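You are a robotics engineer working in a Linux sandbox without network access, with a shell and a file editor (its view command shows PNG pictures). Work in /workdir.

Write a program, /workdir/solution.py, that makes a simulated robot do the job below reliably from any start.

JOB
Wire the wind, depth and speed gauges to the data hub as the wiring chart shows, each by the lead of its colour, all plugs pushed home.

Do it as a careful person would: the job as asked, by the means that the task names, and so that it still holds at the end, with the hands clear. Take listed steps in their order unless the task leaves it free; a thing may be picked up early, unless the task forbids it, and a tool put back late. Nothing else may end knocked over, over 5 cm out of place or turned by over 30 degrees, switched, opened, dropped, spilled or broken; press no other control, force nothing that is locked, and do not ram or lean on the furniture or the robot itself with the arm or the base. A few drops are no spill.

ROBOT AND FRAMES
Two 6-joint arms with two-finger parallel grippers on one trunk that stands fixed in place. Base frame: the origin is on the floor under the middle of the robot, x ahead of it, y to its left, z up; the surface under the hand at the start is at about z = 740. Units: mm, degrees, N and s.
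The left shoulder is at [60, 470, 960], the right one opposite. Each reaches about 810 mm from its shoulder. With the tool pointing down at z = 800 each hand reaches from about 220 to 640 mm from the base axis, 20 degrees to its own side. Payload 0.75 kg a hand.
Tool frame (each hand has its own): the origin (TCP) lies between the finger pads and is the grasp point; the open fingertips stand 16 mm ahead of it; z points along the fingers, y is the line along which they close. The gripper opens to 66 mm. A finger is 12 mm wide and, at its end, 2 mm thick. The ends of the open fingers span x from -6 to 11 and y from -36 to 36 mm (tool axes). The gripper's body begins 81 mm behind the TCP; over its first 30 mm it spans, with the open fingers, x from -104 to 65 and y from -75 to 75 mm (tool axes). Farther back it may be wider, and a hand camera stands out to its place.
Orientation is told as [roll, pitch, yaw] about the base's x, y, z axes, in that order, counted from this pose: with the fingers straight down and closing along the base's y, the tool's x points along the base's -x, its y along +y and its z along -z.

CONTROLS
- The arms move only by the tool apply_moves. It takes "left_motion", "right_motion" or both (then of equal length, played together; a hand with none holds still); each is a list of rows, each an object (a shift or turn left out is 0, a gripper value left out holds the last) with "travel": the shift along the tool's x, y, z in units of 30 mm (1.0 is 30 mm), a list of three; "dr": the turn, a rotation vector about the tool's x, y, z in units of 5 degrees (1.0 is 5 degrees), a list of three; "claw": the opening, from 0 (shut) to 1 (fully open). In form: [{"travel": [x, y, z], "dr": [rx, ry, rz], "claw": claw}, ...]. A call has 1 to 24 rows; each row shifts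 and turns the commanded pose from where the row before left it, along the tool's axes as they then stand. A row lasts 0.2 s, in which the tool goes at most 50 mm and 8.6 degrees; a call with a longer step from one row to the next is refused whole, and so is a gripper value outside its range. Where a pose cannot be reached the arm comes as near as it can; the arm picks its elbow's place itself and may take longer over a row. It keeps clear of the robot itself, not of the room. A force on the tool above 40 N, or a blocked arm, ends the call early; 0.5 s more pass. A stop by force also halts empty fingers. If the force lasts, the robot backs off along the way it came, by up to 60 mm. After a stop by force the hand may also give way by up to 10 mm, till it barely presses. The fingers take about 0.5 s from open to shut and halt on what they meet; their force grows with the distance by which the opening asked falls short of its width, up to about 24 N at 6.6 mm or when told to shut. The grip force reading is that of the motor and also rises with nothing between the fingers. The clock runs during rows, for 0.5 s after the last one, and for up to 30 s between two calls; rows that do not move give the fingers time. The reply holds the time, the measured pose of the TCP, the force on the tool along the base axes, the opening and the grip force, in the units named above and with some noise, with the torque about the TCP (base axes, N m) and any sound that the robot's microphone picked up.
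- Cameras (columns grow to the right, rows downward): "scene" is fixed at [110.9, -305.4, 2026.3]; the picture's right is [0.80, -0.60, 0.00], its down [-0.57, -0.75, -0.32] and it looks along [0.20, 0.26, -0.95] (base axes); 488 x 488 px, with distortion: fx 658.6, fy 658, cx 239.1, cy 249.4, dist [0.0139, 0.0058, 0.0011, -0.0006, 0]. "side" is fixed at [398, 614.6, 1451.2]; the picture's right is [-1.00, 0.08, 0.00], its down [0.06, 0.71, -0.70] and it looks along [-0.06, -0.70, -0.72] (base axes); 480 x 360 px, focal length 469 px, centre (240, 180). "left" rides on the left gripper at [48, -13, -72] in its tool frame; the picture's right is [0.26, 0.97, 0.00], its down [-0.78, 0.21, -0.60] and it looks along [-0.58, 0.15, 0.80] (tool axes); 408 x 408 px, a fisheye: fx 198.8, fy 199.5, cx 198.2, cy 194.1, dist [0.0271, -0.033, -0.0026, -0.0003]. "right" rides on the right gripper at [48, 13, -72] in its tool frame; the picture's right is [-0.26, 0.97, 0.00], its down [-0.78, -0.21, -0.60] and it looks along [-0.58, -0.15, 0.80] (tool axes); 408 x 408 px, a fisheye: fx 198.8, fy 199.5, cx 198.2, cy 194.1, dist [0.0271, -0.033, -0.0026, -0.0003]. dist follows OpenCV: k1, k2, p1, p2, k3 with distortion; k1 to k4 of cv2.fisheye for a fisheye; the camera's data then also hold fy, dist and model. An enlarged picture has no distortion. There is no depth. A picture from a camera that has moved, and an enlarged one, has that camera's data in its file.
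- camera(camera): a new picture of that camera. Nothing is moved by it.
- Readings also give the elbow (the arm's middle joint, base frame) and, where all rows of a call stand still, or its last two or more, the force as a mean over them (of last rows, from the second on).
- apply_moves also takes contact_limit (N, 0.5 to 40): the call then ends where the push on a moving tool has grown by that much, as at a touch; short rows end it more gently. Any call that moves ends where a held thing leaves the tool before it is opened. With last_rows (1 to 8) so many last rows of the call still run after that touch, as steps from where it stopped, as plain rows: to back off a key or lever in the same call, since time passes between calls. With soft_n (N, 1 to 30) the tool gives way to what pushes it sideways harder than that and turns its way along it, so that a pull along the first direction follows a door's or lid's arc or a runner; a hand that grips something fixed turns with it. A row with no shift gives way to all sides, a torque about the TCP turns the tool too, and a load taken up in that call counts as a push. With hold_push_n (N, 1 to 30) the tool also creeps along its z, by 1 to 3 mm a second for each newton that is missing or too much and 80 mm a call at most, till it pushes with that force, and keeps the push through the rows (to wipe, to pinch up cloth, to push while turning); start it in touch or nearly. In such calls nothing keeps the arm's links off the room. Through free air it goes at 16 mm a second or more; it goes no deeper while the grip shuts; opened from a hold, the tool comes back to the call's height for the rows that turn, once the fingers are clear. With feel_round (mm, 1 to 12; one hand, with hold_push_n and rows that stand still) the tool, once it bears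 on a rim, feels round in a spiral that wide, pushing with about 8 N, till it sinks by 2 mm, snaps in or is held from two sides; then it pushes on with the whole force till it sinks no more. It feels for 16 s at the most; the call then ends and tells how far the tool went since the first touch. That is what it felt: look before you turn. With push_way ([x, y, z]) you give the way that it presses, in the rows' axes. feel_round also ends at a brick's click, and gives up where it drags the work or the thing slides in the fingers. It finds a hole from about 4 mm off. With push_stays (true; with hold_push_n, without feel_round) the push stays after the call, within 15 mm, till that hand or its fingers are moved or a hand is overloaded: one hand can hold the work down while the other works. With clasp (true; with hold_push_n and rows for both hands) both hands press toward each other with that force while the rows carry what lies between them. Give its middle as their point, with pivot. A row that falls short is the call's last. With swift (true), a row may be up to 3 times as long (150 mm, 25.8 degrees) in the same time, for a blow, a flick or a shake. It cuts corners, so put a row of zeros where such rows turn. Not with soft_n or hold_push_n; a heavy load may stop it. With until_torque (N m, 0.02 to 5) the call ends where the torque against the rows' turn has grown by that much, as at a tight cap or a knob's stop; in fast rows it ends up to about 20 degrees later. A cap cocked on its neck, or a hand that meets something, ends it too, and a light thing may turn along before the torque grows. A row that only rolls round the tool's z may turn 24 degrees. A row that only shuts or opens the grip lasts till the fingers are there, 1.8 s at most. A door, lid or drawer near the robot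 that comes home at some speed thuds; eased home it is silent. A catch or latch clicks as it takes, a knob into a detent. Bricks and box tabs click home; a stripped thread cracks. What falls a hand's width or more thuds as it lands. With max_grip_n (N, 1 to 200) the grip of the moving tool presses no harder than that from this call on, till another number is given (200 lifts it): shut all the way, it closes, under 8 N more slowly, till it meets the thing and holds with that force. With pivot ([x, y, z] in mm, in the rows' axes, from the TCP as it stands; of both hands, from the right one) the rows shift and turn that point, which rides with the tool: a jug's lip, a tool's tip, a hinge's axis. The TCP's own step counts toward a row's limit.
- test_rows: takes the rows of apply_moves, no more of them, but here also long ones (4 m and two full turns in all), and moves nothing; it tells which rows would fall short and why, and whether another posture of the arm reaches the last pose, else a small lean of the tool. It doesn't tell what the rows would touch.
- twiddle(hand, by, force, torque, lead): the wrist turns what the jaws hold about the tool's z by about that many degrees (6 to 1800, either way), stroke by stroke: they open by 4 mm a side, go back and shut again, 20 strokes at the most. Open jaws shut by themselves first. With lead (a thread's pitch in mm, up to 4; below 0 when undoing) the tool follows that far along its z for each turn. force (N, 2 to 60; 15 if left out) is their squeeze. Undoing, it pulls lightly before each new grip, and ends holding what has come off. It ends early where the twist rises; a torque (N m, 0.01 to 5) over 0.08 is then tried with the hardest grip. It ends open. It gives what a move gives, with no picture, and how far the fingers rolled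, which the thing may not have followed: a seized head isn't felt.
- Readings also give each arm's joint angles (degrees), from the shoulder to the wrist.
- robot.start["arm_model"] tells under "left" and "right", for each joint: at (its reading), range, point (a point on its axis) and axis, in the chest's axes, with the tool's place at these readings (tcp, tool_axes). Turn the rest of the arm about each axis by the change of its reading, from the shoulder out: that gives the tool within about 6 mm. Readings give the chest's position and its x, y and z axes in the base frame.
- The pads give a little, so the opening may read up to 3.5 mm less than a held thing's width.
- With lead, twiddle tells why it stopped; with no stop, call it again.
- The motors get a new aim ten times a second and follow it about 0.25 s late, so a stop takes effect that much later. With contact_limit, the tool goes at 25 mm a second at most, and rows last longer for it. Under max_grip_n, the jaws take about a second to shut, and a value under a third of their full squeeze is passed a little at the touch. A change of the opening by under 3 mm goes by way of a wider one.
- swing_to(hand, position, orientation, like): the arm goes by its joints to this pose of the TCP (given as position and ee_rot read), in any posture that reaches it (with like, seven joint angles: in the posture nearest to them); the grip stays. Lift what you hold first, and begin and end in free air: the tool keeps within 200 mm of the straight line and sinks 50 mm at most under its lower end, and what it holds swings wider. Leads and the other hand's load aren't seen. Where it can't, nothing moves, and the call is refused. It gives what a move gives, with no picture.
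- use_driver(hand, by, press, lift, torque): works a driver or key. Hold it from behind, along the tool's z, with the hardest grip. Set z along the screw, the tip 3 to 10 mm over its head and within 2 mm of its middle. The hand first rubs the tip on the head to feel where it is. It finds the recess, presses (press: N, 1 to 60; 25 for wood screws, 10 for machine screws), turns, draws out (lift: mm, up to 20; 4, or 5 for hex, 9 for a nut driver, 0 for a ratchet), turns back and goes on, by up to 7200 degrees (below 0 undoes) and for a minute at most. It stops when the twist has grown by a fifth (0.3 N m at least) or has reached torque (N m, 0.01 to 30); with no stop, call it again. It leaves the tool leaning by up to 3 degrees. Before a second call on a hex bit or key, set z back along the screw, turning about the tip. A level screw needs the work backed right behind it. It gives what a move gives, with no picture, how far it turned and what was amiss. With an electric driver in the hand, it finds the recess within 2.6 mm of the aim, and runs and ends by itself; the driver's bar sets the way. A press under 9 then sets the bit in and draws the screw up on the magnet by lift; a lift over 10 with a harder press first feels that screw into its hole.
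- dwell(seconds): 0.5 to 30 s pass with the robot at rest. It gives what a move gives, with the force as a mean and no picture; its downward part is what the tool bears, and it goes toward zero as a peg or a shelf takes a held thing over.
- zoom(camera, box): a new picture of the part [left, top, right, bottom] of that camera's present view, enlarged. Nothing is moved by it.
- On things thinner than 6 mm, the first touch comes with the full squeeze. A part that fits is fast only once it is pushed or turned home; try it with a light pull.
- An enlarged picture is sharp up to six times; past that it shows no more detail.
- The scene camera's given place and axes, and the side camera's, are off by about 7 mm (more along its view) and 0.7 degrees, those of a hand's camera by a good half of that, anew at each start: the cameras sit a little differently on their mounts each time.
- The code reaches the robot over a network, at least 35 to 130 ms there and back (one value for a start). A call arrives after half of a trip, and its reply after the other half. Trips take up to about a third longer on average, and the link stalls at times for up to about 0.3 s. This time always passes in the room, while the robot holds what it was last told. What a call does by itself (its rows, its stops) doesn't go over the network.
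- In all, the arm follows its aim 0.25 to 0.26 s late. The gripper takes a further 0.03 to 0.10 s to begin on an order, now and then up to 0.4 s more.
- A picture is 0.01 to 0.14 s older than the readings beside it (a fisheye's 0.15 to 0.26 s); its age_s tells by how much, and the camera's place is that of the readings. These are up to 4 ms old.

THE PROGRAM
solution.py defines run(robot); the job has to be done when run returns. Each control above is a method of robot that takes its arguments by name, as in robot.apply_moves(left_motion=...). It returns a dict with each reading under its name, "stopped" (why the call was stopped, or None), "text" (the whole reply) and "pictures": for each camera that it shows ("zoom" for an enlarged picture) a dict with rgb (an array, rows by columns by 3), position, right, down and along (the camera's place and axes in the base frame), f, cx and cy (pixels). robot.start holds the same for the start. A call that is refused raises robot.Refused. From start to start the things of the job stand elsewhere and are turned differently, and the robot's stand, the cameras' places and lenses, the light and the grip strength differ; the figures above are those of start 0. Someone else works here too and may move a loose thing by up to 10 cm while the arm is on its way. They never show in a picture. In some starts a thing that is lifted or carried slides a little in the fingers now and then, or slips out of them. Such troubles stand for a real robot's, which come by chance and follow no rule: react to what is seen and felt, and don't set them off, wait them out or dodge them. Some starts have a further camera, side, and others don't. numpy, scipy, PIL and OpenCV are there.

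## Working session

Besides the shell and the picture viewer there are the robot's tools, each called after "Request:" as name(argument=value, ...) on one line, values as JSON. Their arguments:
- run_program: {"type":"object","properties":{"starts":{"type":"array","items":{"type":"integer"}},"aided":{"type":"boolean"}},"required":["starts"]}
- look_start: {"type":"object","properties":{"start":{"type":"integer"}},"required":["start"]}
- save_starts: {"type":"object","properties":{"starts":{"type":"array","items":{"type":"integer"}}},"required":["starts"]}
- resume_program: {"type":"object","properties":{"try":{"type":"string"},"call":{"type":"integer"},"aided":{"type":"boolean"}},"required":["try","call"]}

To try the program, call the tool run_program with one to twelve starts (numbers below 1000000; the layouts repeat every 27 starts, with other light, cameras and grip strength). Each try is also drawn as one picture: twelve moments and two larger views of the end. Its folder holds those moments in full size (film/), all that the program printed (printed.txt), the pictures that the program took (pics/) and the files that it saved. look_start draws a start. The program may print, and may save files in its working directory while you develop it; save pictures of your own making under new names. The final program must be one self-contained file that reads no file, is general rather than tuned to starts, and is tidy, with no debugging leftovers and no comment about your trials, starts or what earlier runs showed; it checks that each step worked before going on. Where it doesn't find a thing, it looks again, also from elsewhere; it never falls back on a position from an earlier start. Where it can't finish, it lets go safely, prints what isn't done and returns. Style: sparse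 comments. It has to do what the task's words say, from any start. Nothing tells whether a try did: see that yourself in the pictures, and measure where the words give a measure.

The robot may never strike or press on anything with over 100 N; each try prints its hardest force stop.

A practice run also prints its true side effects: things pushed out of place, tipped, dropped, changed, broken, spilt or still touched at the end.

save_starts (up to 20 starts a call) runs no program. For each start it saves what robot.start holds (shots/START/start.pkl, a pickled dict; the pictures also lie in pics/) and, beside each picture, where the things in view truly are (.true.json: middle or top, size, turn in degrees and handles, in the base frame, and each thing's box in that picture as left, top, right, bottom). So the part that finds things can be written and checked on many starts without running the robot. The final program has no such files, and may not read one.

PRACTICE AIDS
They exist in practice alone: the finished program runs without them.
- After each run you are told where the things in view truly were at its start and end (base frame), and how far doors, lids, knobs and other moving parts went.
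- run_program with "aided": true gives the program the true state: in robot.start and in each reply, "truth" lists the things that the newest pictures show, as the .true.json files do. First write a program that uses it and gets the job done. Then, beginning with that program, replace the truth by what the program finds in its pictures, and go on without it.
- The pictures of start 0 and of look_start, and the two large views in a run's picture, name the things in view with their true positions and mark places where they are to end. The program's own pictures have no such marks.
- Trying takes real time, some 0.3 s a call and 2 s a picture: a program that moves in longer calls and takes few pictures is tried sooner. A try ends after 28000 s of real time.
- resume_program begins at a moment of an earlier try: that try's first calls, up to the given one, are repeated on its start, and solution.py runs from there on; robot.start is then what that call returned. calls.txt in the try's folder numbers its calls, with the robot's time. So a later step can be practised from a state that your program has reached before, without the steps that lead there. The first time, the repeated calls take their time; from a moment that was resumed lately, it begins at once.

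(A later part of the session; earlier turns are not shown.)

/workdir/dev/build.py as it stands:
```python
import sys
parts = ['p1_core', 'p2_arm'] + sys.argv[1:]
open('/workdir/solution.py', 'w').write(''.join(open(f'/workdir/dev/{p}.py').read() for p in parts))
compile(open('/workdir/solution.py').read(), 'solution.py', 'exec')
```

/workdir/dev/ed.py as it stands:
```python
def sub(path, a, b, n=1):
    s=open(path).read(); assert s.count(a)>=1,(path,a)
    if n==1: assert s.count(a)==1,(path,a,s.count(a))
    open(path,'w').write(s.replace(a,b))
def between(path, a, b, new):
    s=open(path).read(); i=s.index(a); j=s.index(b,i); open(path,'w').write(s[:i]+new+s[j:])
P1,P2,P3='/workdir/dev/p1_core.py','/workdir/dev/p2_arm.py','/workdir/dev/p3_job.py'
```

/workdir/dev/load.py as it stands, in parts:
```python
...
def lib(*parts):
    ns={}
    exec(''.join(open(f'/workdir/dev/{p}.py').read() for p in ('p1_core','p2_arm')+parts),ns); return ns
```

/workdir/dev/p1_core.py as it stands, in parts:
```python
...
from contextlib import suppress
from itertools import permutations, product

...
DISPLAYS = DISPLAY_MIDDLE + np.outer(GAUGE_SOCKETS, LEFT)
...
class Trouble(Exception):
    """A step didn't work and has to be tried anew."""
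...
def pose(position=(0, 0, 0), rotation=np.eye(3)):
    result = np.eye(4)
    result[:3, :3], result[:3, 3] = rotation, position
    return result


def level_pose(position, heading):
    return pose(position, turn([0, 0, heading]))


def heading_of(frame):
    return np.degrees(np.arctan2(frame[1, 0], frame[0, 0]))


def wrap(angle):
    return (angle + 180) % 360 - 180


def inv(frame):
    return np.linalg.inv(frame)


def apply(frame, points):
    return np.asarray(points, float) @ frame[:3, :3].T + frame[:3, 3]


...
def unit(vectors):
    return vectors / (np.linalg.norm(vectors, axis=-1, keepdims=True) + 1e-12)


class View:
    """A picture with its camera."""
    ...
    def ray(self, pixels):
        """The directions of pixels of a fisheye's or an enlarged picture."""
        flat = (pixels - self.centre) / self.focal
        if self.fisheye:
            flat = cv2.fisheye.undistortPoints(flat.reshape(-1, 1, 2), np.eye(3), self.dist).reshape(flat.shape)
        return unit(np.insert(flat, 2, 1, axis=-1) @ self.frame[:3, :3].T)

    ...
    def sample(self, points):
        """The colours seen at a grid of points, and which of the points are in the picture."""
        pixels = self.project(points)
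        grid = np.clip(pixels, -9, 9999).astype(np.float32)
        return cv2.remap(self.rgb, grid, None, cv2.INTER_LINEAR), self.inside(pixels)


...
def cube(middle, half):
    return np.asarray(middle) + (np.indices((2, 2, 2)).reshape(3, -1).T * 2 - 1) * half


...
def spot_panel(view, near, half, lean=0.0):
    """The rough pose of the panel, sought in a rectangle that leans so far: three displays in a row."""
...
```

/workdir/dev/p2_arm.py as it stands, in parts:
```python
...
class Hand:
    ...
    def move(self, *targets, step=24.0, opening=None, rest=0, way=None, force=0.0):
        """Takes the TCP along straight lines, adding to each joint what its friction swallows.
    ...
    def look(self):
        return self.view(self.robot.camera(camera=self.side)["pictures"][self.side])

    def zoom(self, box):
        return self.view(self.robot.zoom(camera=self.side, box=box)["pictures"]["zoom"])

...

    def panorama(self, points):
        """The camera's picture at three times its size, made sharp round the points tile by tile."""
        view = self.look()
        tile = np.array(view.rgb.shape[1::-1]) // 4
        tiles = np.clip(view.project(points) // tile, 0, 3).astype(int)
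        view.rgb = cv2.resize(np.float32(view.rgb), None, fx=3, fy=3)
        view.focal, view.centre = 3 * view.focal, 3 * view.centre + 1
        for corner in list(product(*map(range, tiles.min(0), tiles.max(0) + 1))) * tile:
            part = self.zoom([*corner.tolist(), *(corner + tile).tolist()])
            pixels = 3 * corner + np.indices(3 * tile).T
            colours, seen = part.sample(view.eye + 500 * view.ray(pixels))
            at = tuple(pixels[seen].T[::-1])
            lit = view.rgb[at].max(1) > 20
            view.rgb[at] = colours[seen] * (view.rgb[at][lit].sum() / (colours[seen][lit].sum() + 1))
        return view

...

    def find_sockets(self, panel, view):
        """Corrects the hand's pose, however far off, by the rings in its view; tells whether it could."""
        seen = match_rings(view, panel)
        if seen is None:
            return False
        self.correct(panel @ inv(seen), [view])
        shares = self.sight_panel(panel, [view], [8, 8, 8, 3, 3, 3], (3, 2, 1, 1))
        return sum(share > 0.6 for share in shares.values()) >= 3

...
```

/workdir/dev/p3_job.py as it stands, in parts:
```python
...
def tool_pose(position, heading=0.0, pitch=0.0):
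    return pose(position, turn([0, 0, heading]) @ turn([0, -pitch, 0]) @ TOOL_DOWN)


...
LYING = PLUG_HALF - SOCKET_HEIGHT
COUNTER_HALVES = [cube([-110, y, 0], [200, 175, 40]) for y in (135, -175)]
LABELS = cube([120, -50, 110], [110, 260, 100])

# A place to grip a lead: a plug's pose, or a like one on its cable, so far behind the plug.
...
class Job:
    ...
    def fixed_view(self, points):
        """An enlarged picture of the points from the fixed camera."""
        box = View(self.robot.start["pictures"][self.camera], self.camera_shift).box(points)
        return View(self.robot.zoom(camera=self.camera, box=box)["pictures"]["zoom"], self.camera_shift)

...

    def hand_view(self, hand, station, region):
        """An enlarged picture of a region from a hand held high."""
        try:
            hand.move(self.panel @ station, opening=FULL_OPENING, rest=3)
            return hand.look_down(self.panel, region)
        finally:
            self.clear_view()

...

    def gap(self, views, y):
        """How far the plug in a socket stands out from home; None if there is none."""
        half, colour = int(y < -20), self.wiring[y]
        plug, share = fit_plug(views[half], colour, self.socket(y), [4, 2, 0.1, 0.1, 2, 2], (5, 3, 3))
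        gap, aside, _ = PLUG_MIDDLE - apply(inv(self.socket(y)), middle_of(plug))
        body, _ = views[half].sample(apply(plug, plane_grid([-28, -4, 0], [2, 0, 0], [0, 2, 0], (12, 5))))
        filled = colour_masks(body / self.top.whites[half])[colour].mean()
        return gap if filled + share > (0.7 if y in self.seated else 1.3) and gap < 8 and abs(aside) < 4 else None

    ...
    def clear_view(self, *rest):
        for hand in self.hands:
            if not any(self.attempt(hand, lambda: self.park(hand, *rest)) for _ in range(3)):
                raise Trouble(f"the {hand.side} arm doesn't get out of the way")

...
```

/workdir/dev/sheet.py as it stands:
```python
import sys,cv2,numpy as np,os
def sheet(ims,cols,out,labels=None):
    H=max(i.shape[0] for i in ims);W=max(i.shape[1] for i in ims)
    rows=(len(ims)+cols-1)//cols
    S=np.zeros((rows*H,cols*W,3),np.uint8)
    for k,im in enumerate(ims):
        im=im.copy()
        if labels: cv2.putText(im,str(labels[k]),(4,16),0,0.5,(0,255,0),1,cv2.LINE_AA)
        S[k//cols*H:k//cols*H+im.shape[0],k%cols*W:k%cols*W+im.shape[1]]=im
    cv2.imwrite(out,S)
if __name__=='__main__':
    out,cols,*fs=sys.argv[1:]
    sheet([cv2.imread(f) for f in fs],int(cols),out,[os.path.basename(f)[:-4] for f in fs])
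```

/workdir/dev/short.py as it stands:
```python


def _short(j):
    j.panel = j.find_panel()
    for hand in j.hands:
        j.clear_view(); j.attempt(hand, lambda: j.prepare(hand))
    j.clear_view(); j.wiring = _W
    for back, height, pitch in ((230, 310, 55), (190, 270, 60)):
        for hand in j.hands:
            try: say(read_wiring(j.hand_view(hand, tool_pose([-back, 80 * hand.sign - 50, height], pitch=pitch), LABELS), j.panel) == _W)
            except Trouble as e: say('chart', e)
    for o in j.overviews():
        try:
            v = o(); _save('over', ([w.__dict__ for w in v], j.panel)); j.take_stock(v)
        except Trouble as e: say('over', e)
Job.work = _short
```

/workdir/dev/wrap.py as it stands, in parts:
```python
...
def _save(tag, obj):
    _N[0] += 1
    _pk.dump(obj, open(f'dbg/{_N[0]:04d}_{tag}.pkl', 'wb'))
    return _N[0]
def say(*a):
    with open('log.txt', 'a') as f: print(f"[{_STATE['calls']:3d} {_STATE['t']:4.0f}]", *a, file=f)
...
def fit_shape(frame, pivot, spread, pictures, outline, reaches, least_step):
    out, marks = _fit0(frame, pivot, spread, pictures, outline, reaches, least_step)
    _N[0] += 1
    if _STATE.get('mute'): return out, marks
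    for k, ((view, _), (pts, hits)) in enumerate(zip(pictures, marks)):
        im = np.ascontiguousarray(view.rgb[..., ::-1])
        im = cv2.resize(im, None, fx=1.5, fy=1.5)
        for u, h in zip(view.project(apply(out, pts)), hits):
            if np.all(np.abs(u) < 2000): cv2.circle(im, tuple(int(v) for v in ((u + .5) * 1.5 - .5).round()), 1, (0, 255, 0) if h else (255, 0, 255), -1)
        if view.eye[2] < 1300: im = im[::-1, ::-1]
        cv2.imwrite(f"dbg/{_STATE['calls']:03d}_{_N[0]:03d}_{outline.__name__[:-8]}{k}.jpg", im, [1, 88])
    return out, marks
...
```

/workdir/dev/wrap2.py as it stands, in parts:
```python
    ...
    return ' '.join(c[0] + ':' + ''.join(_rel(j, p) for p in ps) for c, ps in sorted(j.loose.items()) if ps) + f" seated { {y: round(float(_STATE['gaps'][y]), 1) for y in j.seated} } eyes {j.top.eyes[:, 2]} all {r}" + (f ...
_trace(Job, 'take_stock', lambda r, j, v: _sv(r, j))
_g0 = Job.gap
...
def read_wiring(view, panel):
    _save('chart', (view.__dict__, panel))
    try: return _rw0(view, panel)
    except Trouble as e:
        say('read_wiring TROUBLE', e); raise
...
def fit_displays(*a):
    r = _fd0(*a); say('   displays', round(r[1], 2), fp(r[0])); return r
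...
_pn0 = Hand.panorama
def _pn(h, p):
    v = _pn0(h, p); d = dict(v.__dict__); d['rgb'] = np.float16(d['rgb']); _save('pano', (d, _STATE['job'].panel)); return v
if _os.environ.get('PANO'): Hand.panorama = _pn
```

```bash
cd /workdir; python3 - <<'E'
import sys; sys.path.insert(0,'/workdir/dev')
from ed import *
between(P2,'    def panorama(self','    def find_sockets','''    def panorama(self):
        """The camera's picture at three times its size, its half beyond the fingers made sharp tile by tile."""
        view = self.look()
        tile = np.array(view.rgb.shape[1::-1]) // 4
        view.rgb = cv2.resize(np.float32(view.rgb), None, fx=3, fy=3)
        view.focal, view.centre = 3 * view.focal, 3 * view.centre + 1
        for corner in list(np.ndindex(4, 2)) * tile:
            part = self.zoom([*corner.tolist(), *(corner + tile).tolist()])
            pixels = 3 * corner + np.indices(3 * tile).T
            colours, seen = part.sample(view.eye + 500 * view.ray(pixels))
            at = tuple(pixels[seen].T[::-1])
            lit = view.rgb[at].max(1) > 20
            view.rgb[at] = colours[seen] * (view.rgb[at][lit].sum() / (colours[seen][lit].sum() + 1))
        return view

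    def look_down(self, panel):
        """A sharp picture from high up, set right by the displays in it."""
        view = self.panorama()
        rough, eye = spot_panel(view, panel, (70, 70), lean=50), pose(view.eye)
        if rough is None:
            raise Trouble(f"the {self.side} hand doesn't see the gauges")
        skew = Rotation.align_vectors(*(unit(apply(frame, DISPLAYS) - view.eye) for frame in (rough, panel)))[0]
        rough = eye @ pose(rotation=skew.as_matrix()) @ inv(eye) @ panel
        seen, share = fit_displays([view], rough, eye, [6, 6, 6, 2, 2, 2])
        if share < 0.7:
            raise Trouble(f"the {self.side} hand doesn't see the gauges clearly")
        view.frame = panel @ inv(seen) @ view.frame
        return view

''')
sub(P1,'from itertools import permutations, product','from itertools import permutations')
between(P3,'    def hand_view(self','    def gap(self','''    def hand_view(self, hand, back, aside, height, pitch):
        """A picture from a hand held high, with its camera level."""
        station = self.panel @ tool_pose([-back, aside * hand.sign - 40, height], pitch=pitch)
        try:
            hand.move(station @ level_pose([0, 0, 0], 90 - heading_of(hand.mount)), opening=8, rest=3)
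            return hand.look_down(self.panel)
        finally:
            self.clear_view()

    def read_chart(self):
        for station in CHART_LOOKOUTS:
            for hand in self.hands:
                with suppress(Trouble):
                    return read_wiring(self.hand_view(hand, *station), self.panel)
        return read_wiring(self.fixed_view(apply(self.panel, cube([120, -50, 110], [110, 260, 100]))), self.panel)

    def overviews(self):
        """Ways to get pictures of the counter's two halves, the handiest first."""
        eye = View(self.robot.start["pictures"][self.camera]).eye
        if unit(eye - apply(self.panel, [-120, -50, LYING]))[2] > 0.89:
            yield lambda: [self.fixed_view(apply(self.panel, half)) for half in COUNTER_HALVES]
        for station in COUNTER_LOOKOUTS:
            yield lambda: [self.hand_view(hand, *station) for hand in self.hands]

''')
sub(P3,'LABELS = cube([120, -50, 110], [110, 260, 100])\n','''CHART_LOOKOUTS = ((230, 110, 310, 53), (190, 100, 270, 57), (270, 130, 330, 52))
COUNTER_LOOKOUTS = ((300, 165, 360, 31), (280, 210, 390, 30))
''')
sub('dev/wrap2.py',"def _pn(h, p):\n    v = _pn0(h, p)","def _pn(h):\n    v = _pn0(h)")
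sub('dev/wrap.py',"im = np.ascontiguousarray(view.rgb[..., ::-1])\n        im = cv2.resize(im, None, fx=1.5, fy=1.5)","im = np.ascontiguousarray(np.uint8(np.clip(view.rgb[..., ::-1], 0, 255)))\n        im = cv2.resize(im, None, fx=1.5, fy=1.5)")
between('dev/short.py',"    for back, height","    for o in",'''    for st in CHART_LOOKOUTS[:2]:
        for hand in j.hands:
            try: say(read_wiring(j.hand_view(hand, *st), j.panel) == _W)
            except Trouble as e: say('chart', e)
''')
sub('dev/wrap2.py',"    _save('chart', (view.__dict__, panel))\n","")
sub('dev/short.py',"_save('over', ([w.__dict__ for w in v], j.panel)); ","")
E
cat >> dev/short.py <<'E'
_r1 = run
def run(robot):
    import io, contextlib
    with contextlib.redirect_stdout(io.StringIO()): _r1(robot)
    print(_STATE.get('troubles', 0))
E
python3 dev/build.py p3_job wrap wrap2 short
cat > tmp/z9.py <<'E'
import sys; sys.path.insert(0,'dev')
from load import *
L=lib('p3_job'); globals().update(L)
import json
bad=[];errs=[]
for f in sorted(glob.glob('shots/*/start.pkl'))[int(sys.argv[1])::2]:
    s=pickle.load(open(f,'rb')); n=f.split('/')[1]
    r=spot_panel(View(s['pictures']['scene']),pose([500,50,782]),(140,240))
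    e=None if r is None else (r[0,3]-525, min((r[1,3]-y for y in (2,52,102,152)),key=abs), heading_of(r))
    if e is None or abs(e[0])>22 or abs(e[1])>22 or abs(e[2])>4: bad.append((n,None if e is None else np.round(e)))
print(bad)
E
python3 tmp/z9.py 0 & python3 tmp/z9.py 1; wait
```

```text
[('114', array([ 53.,   9., -16.])), ('161', array([-31.,   7.,  -6.])), ('18', array([23.,  2.,  0.])), ('226', array([ 23., -14.,   0.]))]
[('113', array([ 22., -22.,   8.])), ('139', array([ 23., -22.,   0.])), ('157', array([  3., -24.,   0.])), ('188', array([ 33.,  14., -14.])), ('191', array([-25.,  -2.,   0.])), ('205', array([-23., -20.,   0.]))]
```

Request:
run_program(starts=[161,182,203,4])

```text
start 161: the program ran to its end; ended at 120 s after 113 calls; force stops 0; side effects: none; picture: runs/026_start161/film.png
truly, at the start (base frame, mm): yellow lead middle [249.0, 86.0, 743.0]; yellow plug middle [350.0, 156.0, 748.0], turned -78.0 degrees; yellow plug middle [369.0, 62.0, 748.0], turned -78.0 degrees; red lead middle [341.0, 100.0, 749.0]; red plug middle [456.0, 146.0, 748.0], turned -94.0 degrees; red plug middle [450.0, 50.0, 748.0], turned -94.0 degrees; blue lead middle [275.0, -131.0, 743.0]; blue plug middle [382.0, -72.0, 748.0], turned -84.0 degrees; blue plug middle [392.0, -168.0, 748.0], turned -84.0 degrees; red t-shirt middle [365.0, -359.0, 767.0], its own corners (two of the hem, then the upper outer ends) [[393.0, -372.0, 746.0], [404.0, -349.0, 746.0], [354.0, -267.0, 745.0], [458.0, -435.0, 745.0]], the middle of its top edge [351.0, -403.0, 745.0], 25% lying open; scrap tray middle [320.0, 385.0, 752.0], turned -90.0 degrees; new filter element middle [500.0, 378.0, 776.0], turned -90.0 degrees; washing basket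 middle [488.0, -348.0, 765.0], turned -90.0 degrees; yellow t-shirt middle [593.0, -342.0, 778.0], its own corners (two of the hem, then the upper outer ends) [[610.0, -320.0, 745.0], [602.0, -371.0, 746.0], [630.0, -424.0, 745.0], [543.0, -294.0, 745.0]], the middle of its top edge [596.0, -371.0, 811.0], 18% lying open; wiring chart middle [721.0, 66.0, 873.0], turned -89.0 degrees
truly, at the end (base frame, mm): yellow lead middle [249.0, 86.0, 743.0]; yellow plug middle [350.0, 156.0, 748.0], turned -78.0 degrees; yellow plug middle [369.0, 62.0, 748.0], turned -78.0 degrees; red lead middle [341.0, 100.0, 749.0]; red plug middle [456.0, 146.0, 748.0], turned -94.0 degrees; red plug middle [450.0, 50.0, 748.0], turned -94.0 degrees; blue lead middle [275.0, -131.0, 743.0]; blue plug middle [382.0, -72.0, 748.0], turned -84.0 degrees; blue plug middle [392.0, -168.0, 748.0], turned -84.0 degrees; tee bolt middle [419.0, 607.0, 807.0], turned -140.0 degrees; clogged filter element middle [305.0, 585.0, 776.0], turned -90.0 degrees; red t-shirt middle [365.0, -359.0, 767.0], its own corners (two of the hem, then the upper outer ends) [[393.0, -372.0, 746.0], [404.0, -349.0, 746.0], [354.0, -267.0, 745.0], [458.0, -435.0, 745.0]], the middle of its top edge [351.0, -403.0, 745.0], 25% lying open; scrap tray middle [320.0, 385.0, 752.0], turned -90.0 degrees; new filter element middle [500.0, 378.0, 776.0], turned -90.0 degrees; washing basket middle [488.0, -348.0, 765.0], turned -90.0 degrees; yellow t-shirt middle [593.0, -342.0, 778.0], its own corners (two of the hem, then the upper outer ends) [[610.0, -320.0, 745.0], [602.0, -371.0, 746.0], [630.0, -424.0, 745.0], [543.0, -294.0, 745.0]], the middle of its top edge [596.0, -371.0, 811.0], 18% lying open
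0

start 182: the program ran to its end; ended at 121 s after 113 calls; force stops 0; side effects: none; picture: runs/026_start182/film.png
truly, at the start (base frame, mm): yellow lead middle [307.0, 203.0, 743.0]; yellow plug middle [423.0, 240.0, 748.0], turned -91.0 degrees; yellow plug middle [418.0, 152.0, 748.0], turned -95.0 degrees; red lead middle [326.0, 80.0, 743.0]; red plug middle [451.0, 76.0, 748.0], turned -109.0 degrees; red plug middle [408.0, -9.0, 748.0], turned -115.0 degrees; blue lead middle [353.0, -138.0, 743.0]; blue plug middle [475.0, -155.0, 748.0], turned -121.0 degrees; blue plug middle [426.0, -238.0, 748.0], turned -121.0 degrees; red t-shirt middle [365.0, -409.0, 767.0], its own corners (two of the hem, then the upper outer ends) [[393.0, -422.0, 746.0], [404.0, -399.0, 746.0], [354.0, -317.0, 745.0], [458.0, -485.0, 745.0]], the middle of its top edge [351.0, -453.0, 745.0], 25% lying open; washing basket middle [488.0, -398.0, 765.0], turned -90.0 degrees; yellow t-shirt middle [593.0, -392.0, 778.0], its own corners (two of the hem, then the upper outer ends) [[610.0, -370.0, 745.0], [602.0, -421.0, 746.0], [630.0, -474.0, 745.0], [543.0, -344.0, 745.0]], the middle of its top edge [596.0, -421.0, 811.0], 18% lying open; scrap tray middle [320.0, 335.0, 752.0], turned -90.0 degrees; wiring chart middle [726.0, 0.0, 873.0], turned -90.0 degrees; new filter element middle [500.0, 328.0, 776.0], turned -90.0 degrees
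truly, at the end (base frame, mm): yellow lead middle [307.0, 203.0, 743.0]; yellow plug middle [423.0, 240.0, 748.0], turned -91.0 degrees; yellow plug middle [418.0, 152.0, 748.0], turned -95.0 degrees; red lead middle [326.0, 80.0, 743.0]; red plug middle [451.0, 76.0, 748.0], turned -109.0 degrees; red plug middle [408.0, -9.0, 748.0], turned -115.0 degrees; blue lead middle [353.0, -138.0, 743.0]; blue plug middle [475.0, -155.0, 748.0], turned -121.0 degrees; blue plug middle [426.0, -238.0, 748.0], turned -121.0 degrees; tee bolt middle [419.0, 557.0, 807.0], turned -140.0 degrees; clogged filter element middle [305.0, 535.0, 776.0], turned -90.0 degrees; red t-shirt middle [365.0, -409.0, 767.0], its own corners (two of the hem, then the upper outer ends) [[393.0, -422.0, 746.0], [404.0, -399.0, 746.0], [354.0, -317.0, 745.0], [458.0, -485.0, 745.0]], the middle of its top edge [351.0, -453.0, 745.0], 25% lying open; scrap tray middle [320.0, 335.0, 752.0], turned -90.0 degrees; washing basket middle [488.0, -398.0, 765.0], turned -90.0 degrees; new filter element middle [500.0, 328.0, 776.0], turned -90.0 degrees; filter lid middle [520.0, 662.0, 776.0], turned -90.0 degrees
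0

start 203: the program ran to its end; ended at 118 s after 113 calls; force stops 0; side effects: none; picture: runs/026_start203/film.png
truly, at the start (base frame, mm): yellow lead middle [300.0, 192.0, 743.0]; yellow plug middle [419.0, 222.0, 748.0], turned -99.0 degrees; yellow plug middle [404.0, 127.0, 748.0], turned -99.0 degrees; red lead middle [292.0, 28.0, 743.0]; red plug middle [412.0, 56.0, 748.0], turned -100.0 degrees; red plug middle [395.0, -39.0, 748.0], turned -100.0 degrees; blue lead middle [266.0, -185.0, 743.0]; blue plug middle [351.0, -97.0, 748.0], turned -67.0 degrees; blue plug middle [388.0, -185.0, 748.0], turned -67.0 degrees; red t-shirt middle [365.0, -409.0, 767.0], its own corners (two of the hem, then the upper outer ends) [[393.0, -422.0, 746.0], [404.0, -399.0, 746.0], [354.0, -317.0, 745.0], [458.0, -485.0, 745.0]], the middle of its top edge [351.0, -453.0, 745.0], 25% lying open; washing basket middle [488.0, -398.0, 765.0], turned -90.0 degrees; scrap tray middle [320.0, 335.0, 752.0], turned -90.0 degrees; new filter element middle [500.0, 328.0, 776.0], turned -90.0 degrees; yellow t-shirt middle [593.0, -392.0, 778.0], its own corners (two of the hem, then the upper outer ends) [[610.0, -370.0, 745.0], [602.0, -421.0, 746.0], [630.0, -474.0, 745.0], [543.0, -344.0, 745.0]], the middle of its top edge [596.0, -421.0, 811.0], 18% lying open
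truly, at the end (base frame, mm): yellow lead middle [300.0, 192.0, 743.0]; yellow plug middle [419.0, 222.0, 748.0], turned -99.0 degrees; yellow plug middle [404.0, 127.0, 748.0], turned -99.0 degrees; red lead middle [292.0, 28.0, 743.0]; red plug middle [412.0, 56.0, 748.0], turned -100.0 degrees; red plug middle [395.0, -39.0, 748.0], turned -100.0 degrees; blue lead middle [266.0, -185.0, 743.0]; blue plug middle [351.0, -97.0, 748.0], turned -67.0 degrees; blue plug middle [388.0, -185.0, 748.0], turned -67.0 degrees; tee bolt middle [419.0, 557.0, 807.0], turned -140.0 degrees; clogged filter element middle [305.0, 535.0, 776.0], turned -90.0 degrees; red t-shirt middle [365.0, -409.0, 767.0], its own corners (two of the hem, then the upper outer ends) [[393.0, -422.0, 746.0], [404.0, -399.0, 746.0], [354.0, -317.0, 745.0], [458.0, -485.0, 745.0]], the middle of its top edge [351.0, -453.0, 745.0], 25% lying open; scrap tray middle [320.0, 335.0, 752.0], turned -90.0 degrees; washing basket middle [488.0, -398.0, 765.0], turned -90.0 degrees; new filter element middle [500.0, 328.0, 776.0], turned -90.0 degrees; filter lid middle [520.0, 662.0, 776.0], turned -90.0 degrees
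0

start 4: the program ran to its end; ended at 130 s after 115 calls; force stops 0; side effects: none; picture: runs/026_start4/film.png
truly, at the start (base frame, mm): yellow lead middle [322.0, 268.0, 743.0]; yellow plug middle [446.0, 279.0, 748.0], turned -109.0 degrees; yellow plug middle [415.0, 189.0, 748.0], turned -109.0 degrees; red lead middle [320.0, 107.0, 743.0]; red plug middle [438.0, 142.0, 748.0], turned -96.0 degrees; red plug middle [427.0, 47.0, 748.0], turned -96.0 degrees; blue lead middle [277.0, -89.0, 743.0]; blue plug middle [388.0, -36.0, 748.0], turned -88.0 degrees; blue plug middle [392.0, -132.0, 748.0], turned -88.0 degrees; new filter element middle [500.0, 378.0, 776.0], turned -90.0 degrees; scrap tray middle [320.0, 385.0, 752.0], turned -90.0 degrees; red t-shirt middle [365.0, -359.0, 767.0], its own corners (two of the hem, then the upper outer ends) [[393.0, -372.0, 746.0], [404.0, -349.0, 746.0], [354.0, -267.0, 745.0], [458.0, -434.0, 745.0]], the middle of its top edge [351.0, -402.0, 745.0], 25% lying open; washing basket middle [488.0, -348.0, 765.0], turned -90.0 degrees; wiring chart middle [721.0, 58.0, 873.0], turned -89.0 degrees; yellow t-shirt middle [593.0, -341.0, 778.0], its own corners (two of the hem, then the upper outer ends) [[610.0, -319.0, 745.0], [602.0, -371.0, 746.0], [630.0, -424.0, 745.0], [543.0, -294.0, 745.0]], the middle of its top edge [596.0, -371.0, 811.0], 18% lying open; tee bolt middle [419.0, 608.0, 807.0], turned -140.0 degrees
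truly, at the end (base frame, mm): yellow lead middle [322.0, 268.0, 743.0]; yellow plug middle [446.0, 279.0, 748.0], turned -109.0 degrees; yellow plug middle [415.0, 189.0, 748.0], turned -109.0 degrees; red lead middle [320.0, 107.0, 743.0]; red plug middle [438.0, 142.0, 748.0], turned -96.0 degrees; red plug middle [427.0, 47.0, 748.0], turned -96.0 degrees; blue lead middle [277.0, -89.0, 743.0]; blue plug middle [388.0, -36.0, 748.0], turned -88.0 degrees; blue plug middle [392.0, -132.0, 748.0], turned -88.0 degrees; tee bolt middle [419.0, 608.0, 807.0], turned -140.0 degrees; clogged filter element middle [305.0, 585.0, 776.0], turned -90.0 degrees; red t-shirt middle [365.0, -359.0, 767.0], its own corners (two of the hem, then the upper outer ends) [[393.0, -372.0, 746.0], [404.0, -349.0, 746.0], [354.0, -267.0, 745.0], [458.0, -434.0, 745.0]], the middle of its top edge [351.0, -402.0, 745.0], 25% lying open; scrap tray middle [320.0, 385.0, 752.0], turned -90.0 degrees; new filter element middle [500.0, 378.0, 776.0], turned -90.0 degrees; washing basket middle [488.0, -348.0, 765.0], turned -90.0 degrees; yellow t-shirt middle [593.0, -341.0, 778.0], its own corners (two of the hem, then the upper outer ends) [[610.0, -319.0, 745.0], [602.0, -371.0, 746.0], [630.0, -424.0, 745.0], [543.0, -294.0, 745.0]], the middle of its top edge [596.0, -371.0, 811.0], 18% lying open
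0
```

```bash
cd /workdir; for s in 161 182 203 4; do echo == $s; grep -E "displays|take_stock|True$|False|TROUBLE" runs/026_start$s/log.txt | cut -c1-170 | sed 's/displays \([0-9.]*\).*/d\1/' | tr '\n' ' ' | sed 's/\[ *[0-9]* *[0-9]*\] *//g; s/take_stock/\n/g'; echo; done; python3 dev/sheet.py tmp/s.png 3 runs/026_start{161,182,203,4}/dbg/top*.png
```

```text
== 161
d1.0 d1.0 True d1.0 True d1.0 True d1.0 True d0.95 d1.0 
 b:(-134,-270 h7)(-144,-174 h7) r:(-74,-52 h-8)(-67,44 h-8) y:(-156,-40 h7)(-174,54 h15) seated {} eyes [1179.5 1174.5] all True d0.99 d0.98 
 b:(-134,-270 h7)(-144,-175 h7) r:(-75,-52 h-8)(-67,44 h-8) y:(-156,-40 h15)(-172,55 h15) seated {} eyes [1211.3 1210.8] all True 
== 182
d1.0 d1.0 True d1.0 True d1.0 True d1.0 True d1.0 d0.97 
 b:(-99,-291 h-30)(-50,-209 h-30) r:(-72,25 h-15)(-119,-60 h-22) y:(-106,100 h-7)(-101,189 h0) seated {} eyes [1174.9 1176.7] all True d0.99 d0.98 
 b:(-99,-291 h-30)(-50,-206 h-22) r:(-72,24 h-15)(-117,-60 h-22) y:(-106,100 h-7)(-101,188 h0) seated {} eyes [1212.3 1210.2] all True 
== 203
d1.0 d1.0 True d1.0 True d1.0 True d1.0 True d1.0 d1.0 
 b:(-136,-238 h23)(-175,-150 h23) r:(-112,4 h-7)(-130,-91 h-7) y:(-120,75 h-7)(-105,170 h-7) seated {} eyes [1177.8 1177.5] all True d0.99 d1.0 
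 b:(-137,-238 h23)(-175,-149 h23) r:(-114,4 h-15)(-130,-90 h-7) y:(-121,75 h-7)(-106,170 h-7) seated {} eyes [1209.6 1211.6] all True 
== 4
d1.0 d1.0 True d1.0 True d1.0 True d1.0 True 
 b:(-134,-235 h1)(-137,-140 h1) r:(-88,40 h-7)(-99,-55 h-7) y:(-80,177 h-14)(-111,88 h-14) seated {} eyes [2050.8 2050.8] all True d0.92 d0.99 
 b:(-134,-234 h8)(-138,-138 h8) r:(-86,40 h-7)(-97,-55 h-7) y:(-109,86 h-14)(-78,177 h-14) seated {} eyes [1172.1 1174.7] all True d0.99 d1.0 
 b:(-138,-138 h8)(-134,-236 h1) r:(-86,40 h-7)(-97,-55 h1) y:(-78,177 h-14)(-109,85 h-22) seated {} eyes [1209.3 1210.7] all True 
```

View /workdir/tmp/s.png

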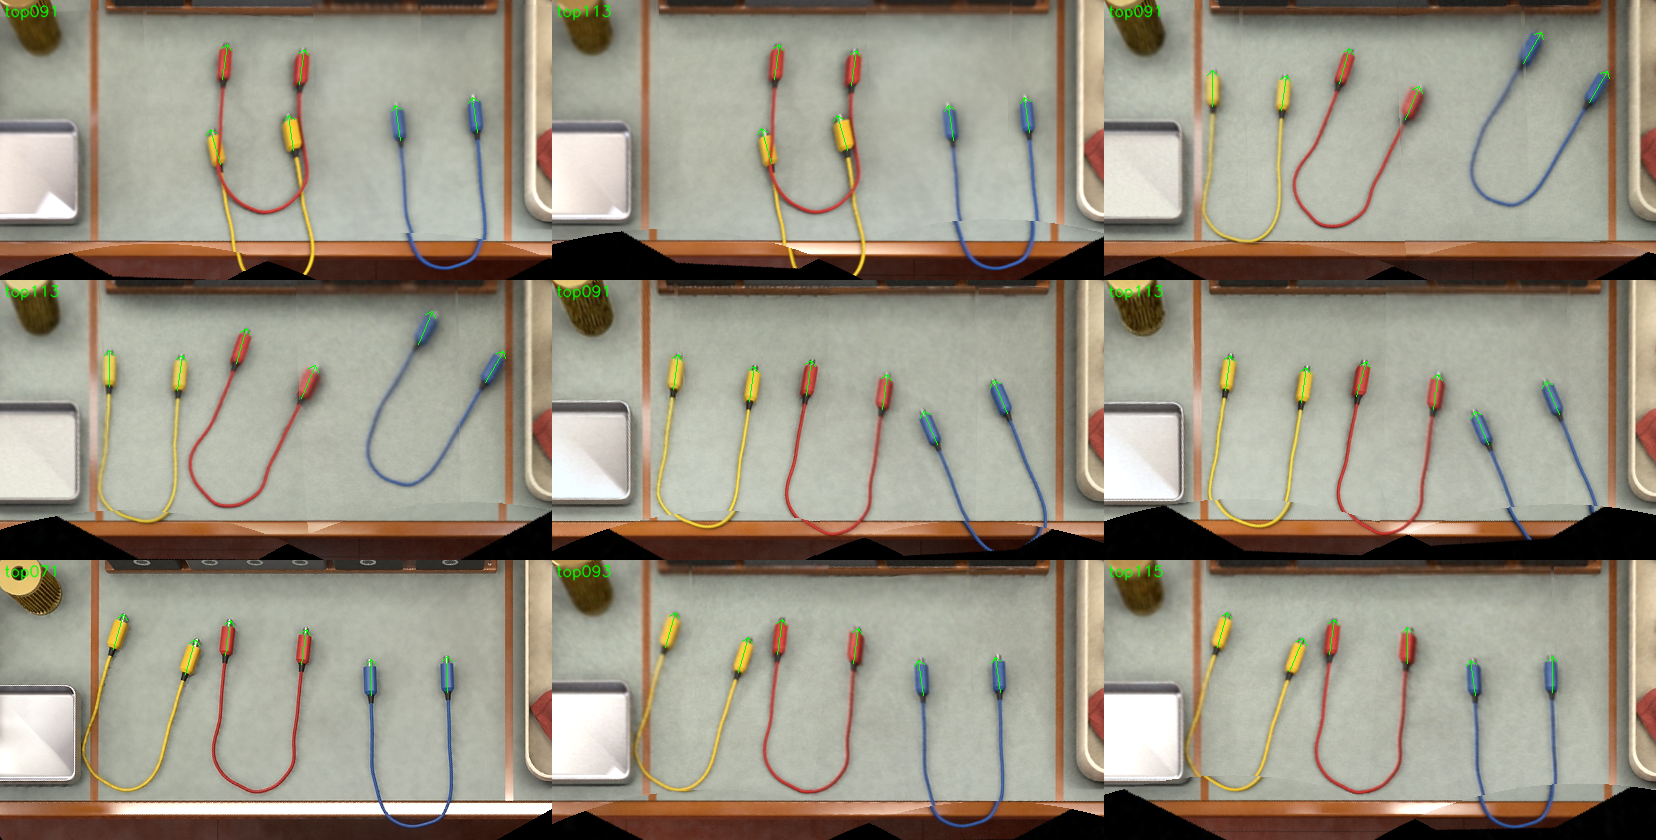

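```bash
cd /workdir; python3 dev/build.py p3_job wrap wrap2; mkdir -p dev/v26; cp dev/p[123]*.py dev/wrap*.py dev/v26/
```

```text
(no output)
```

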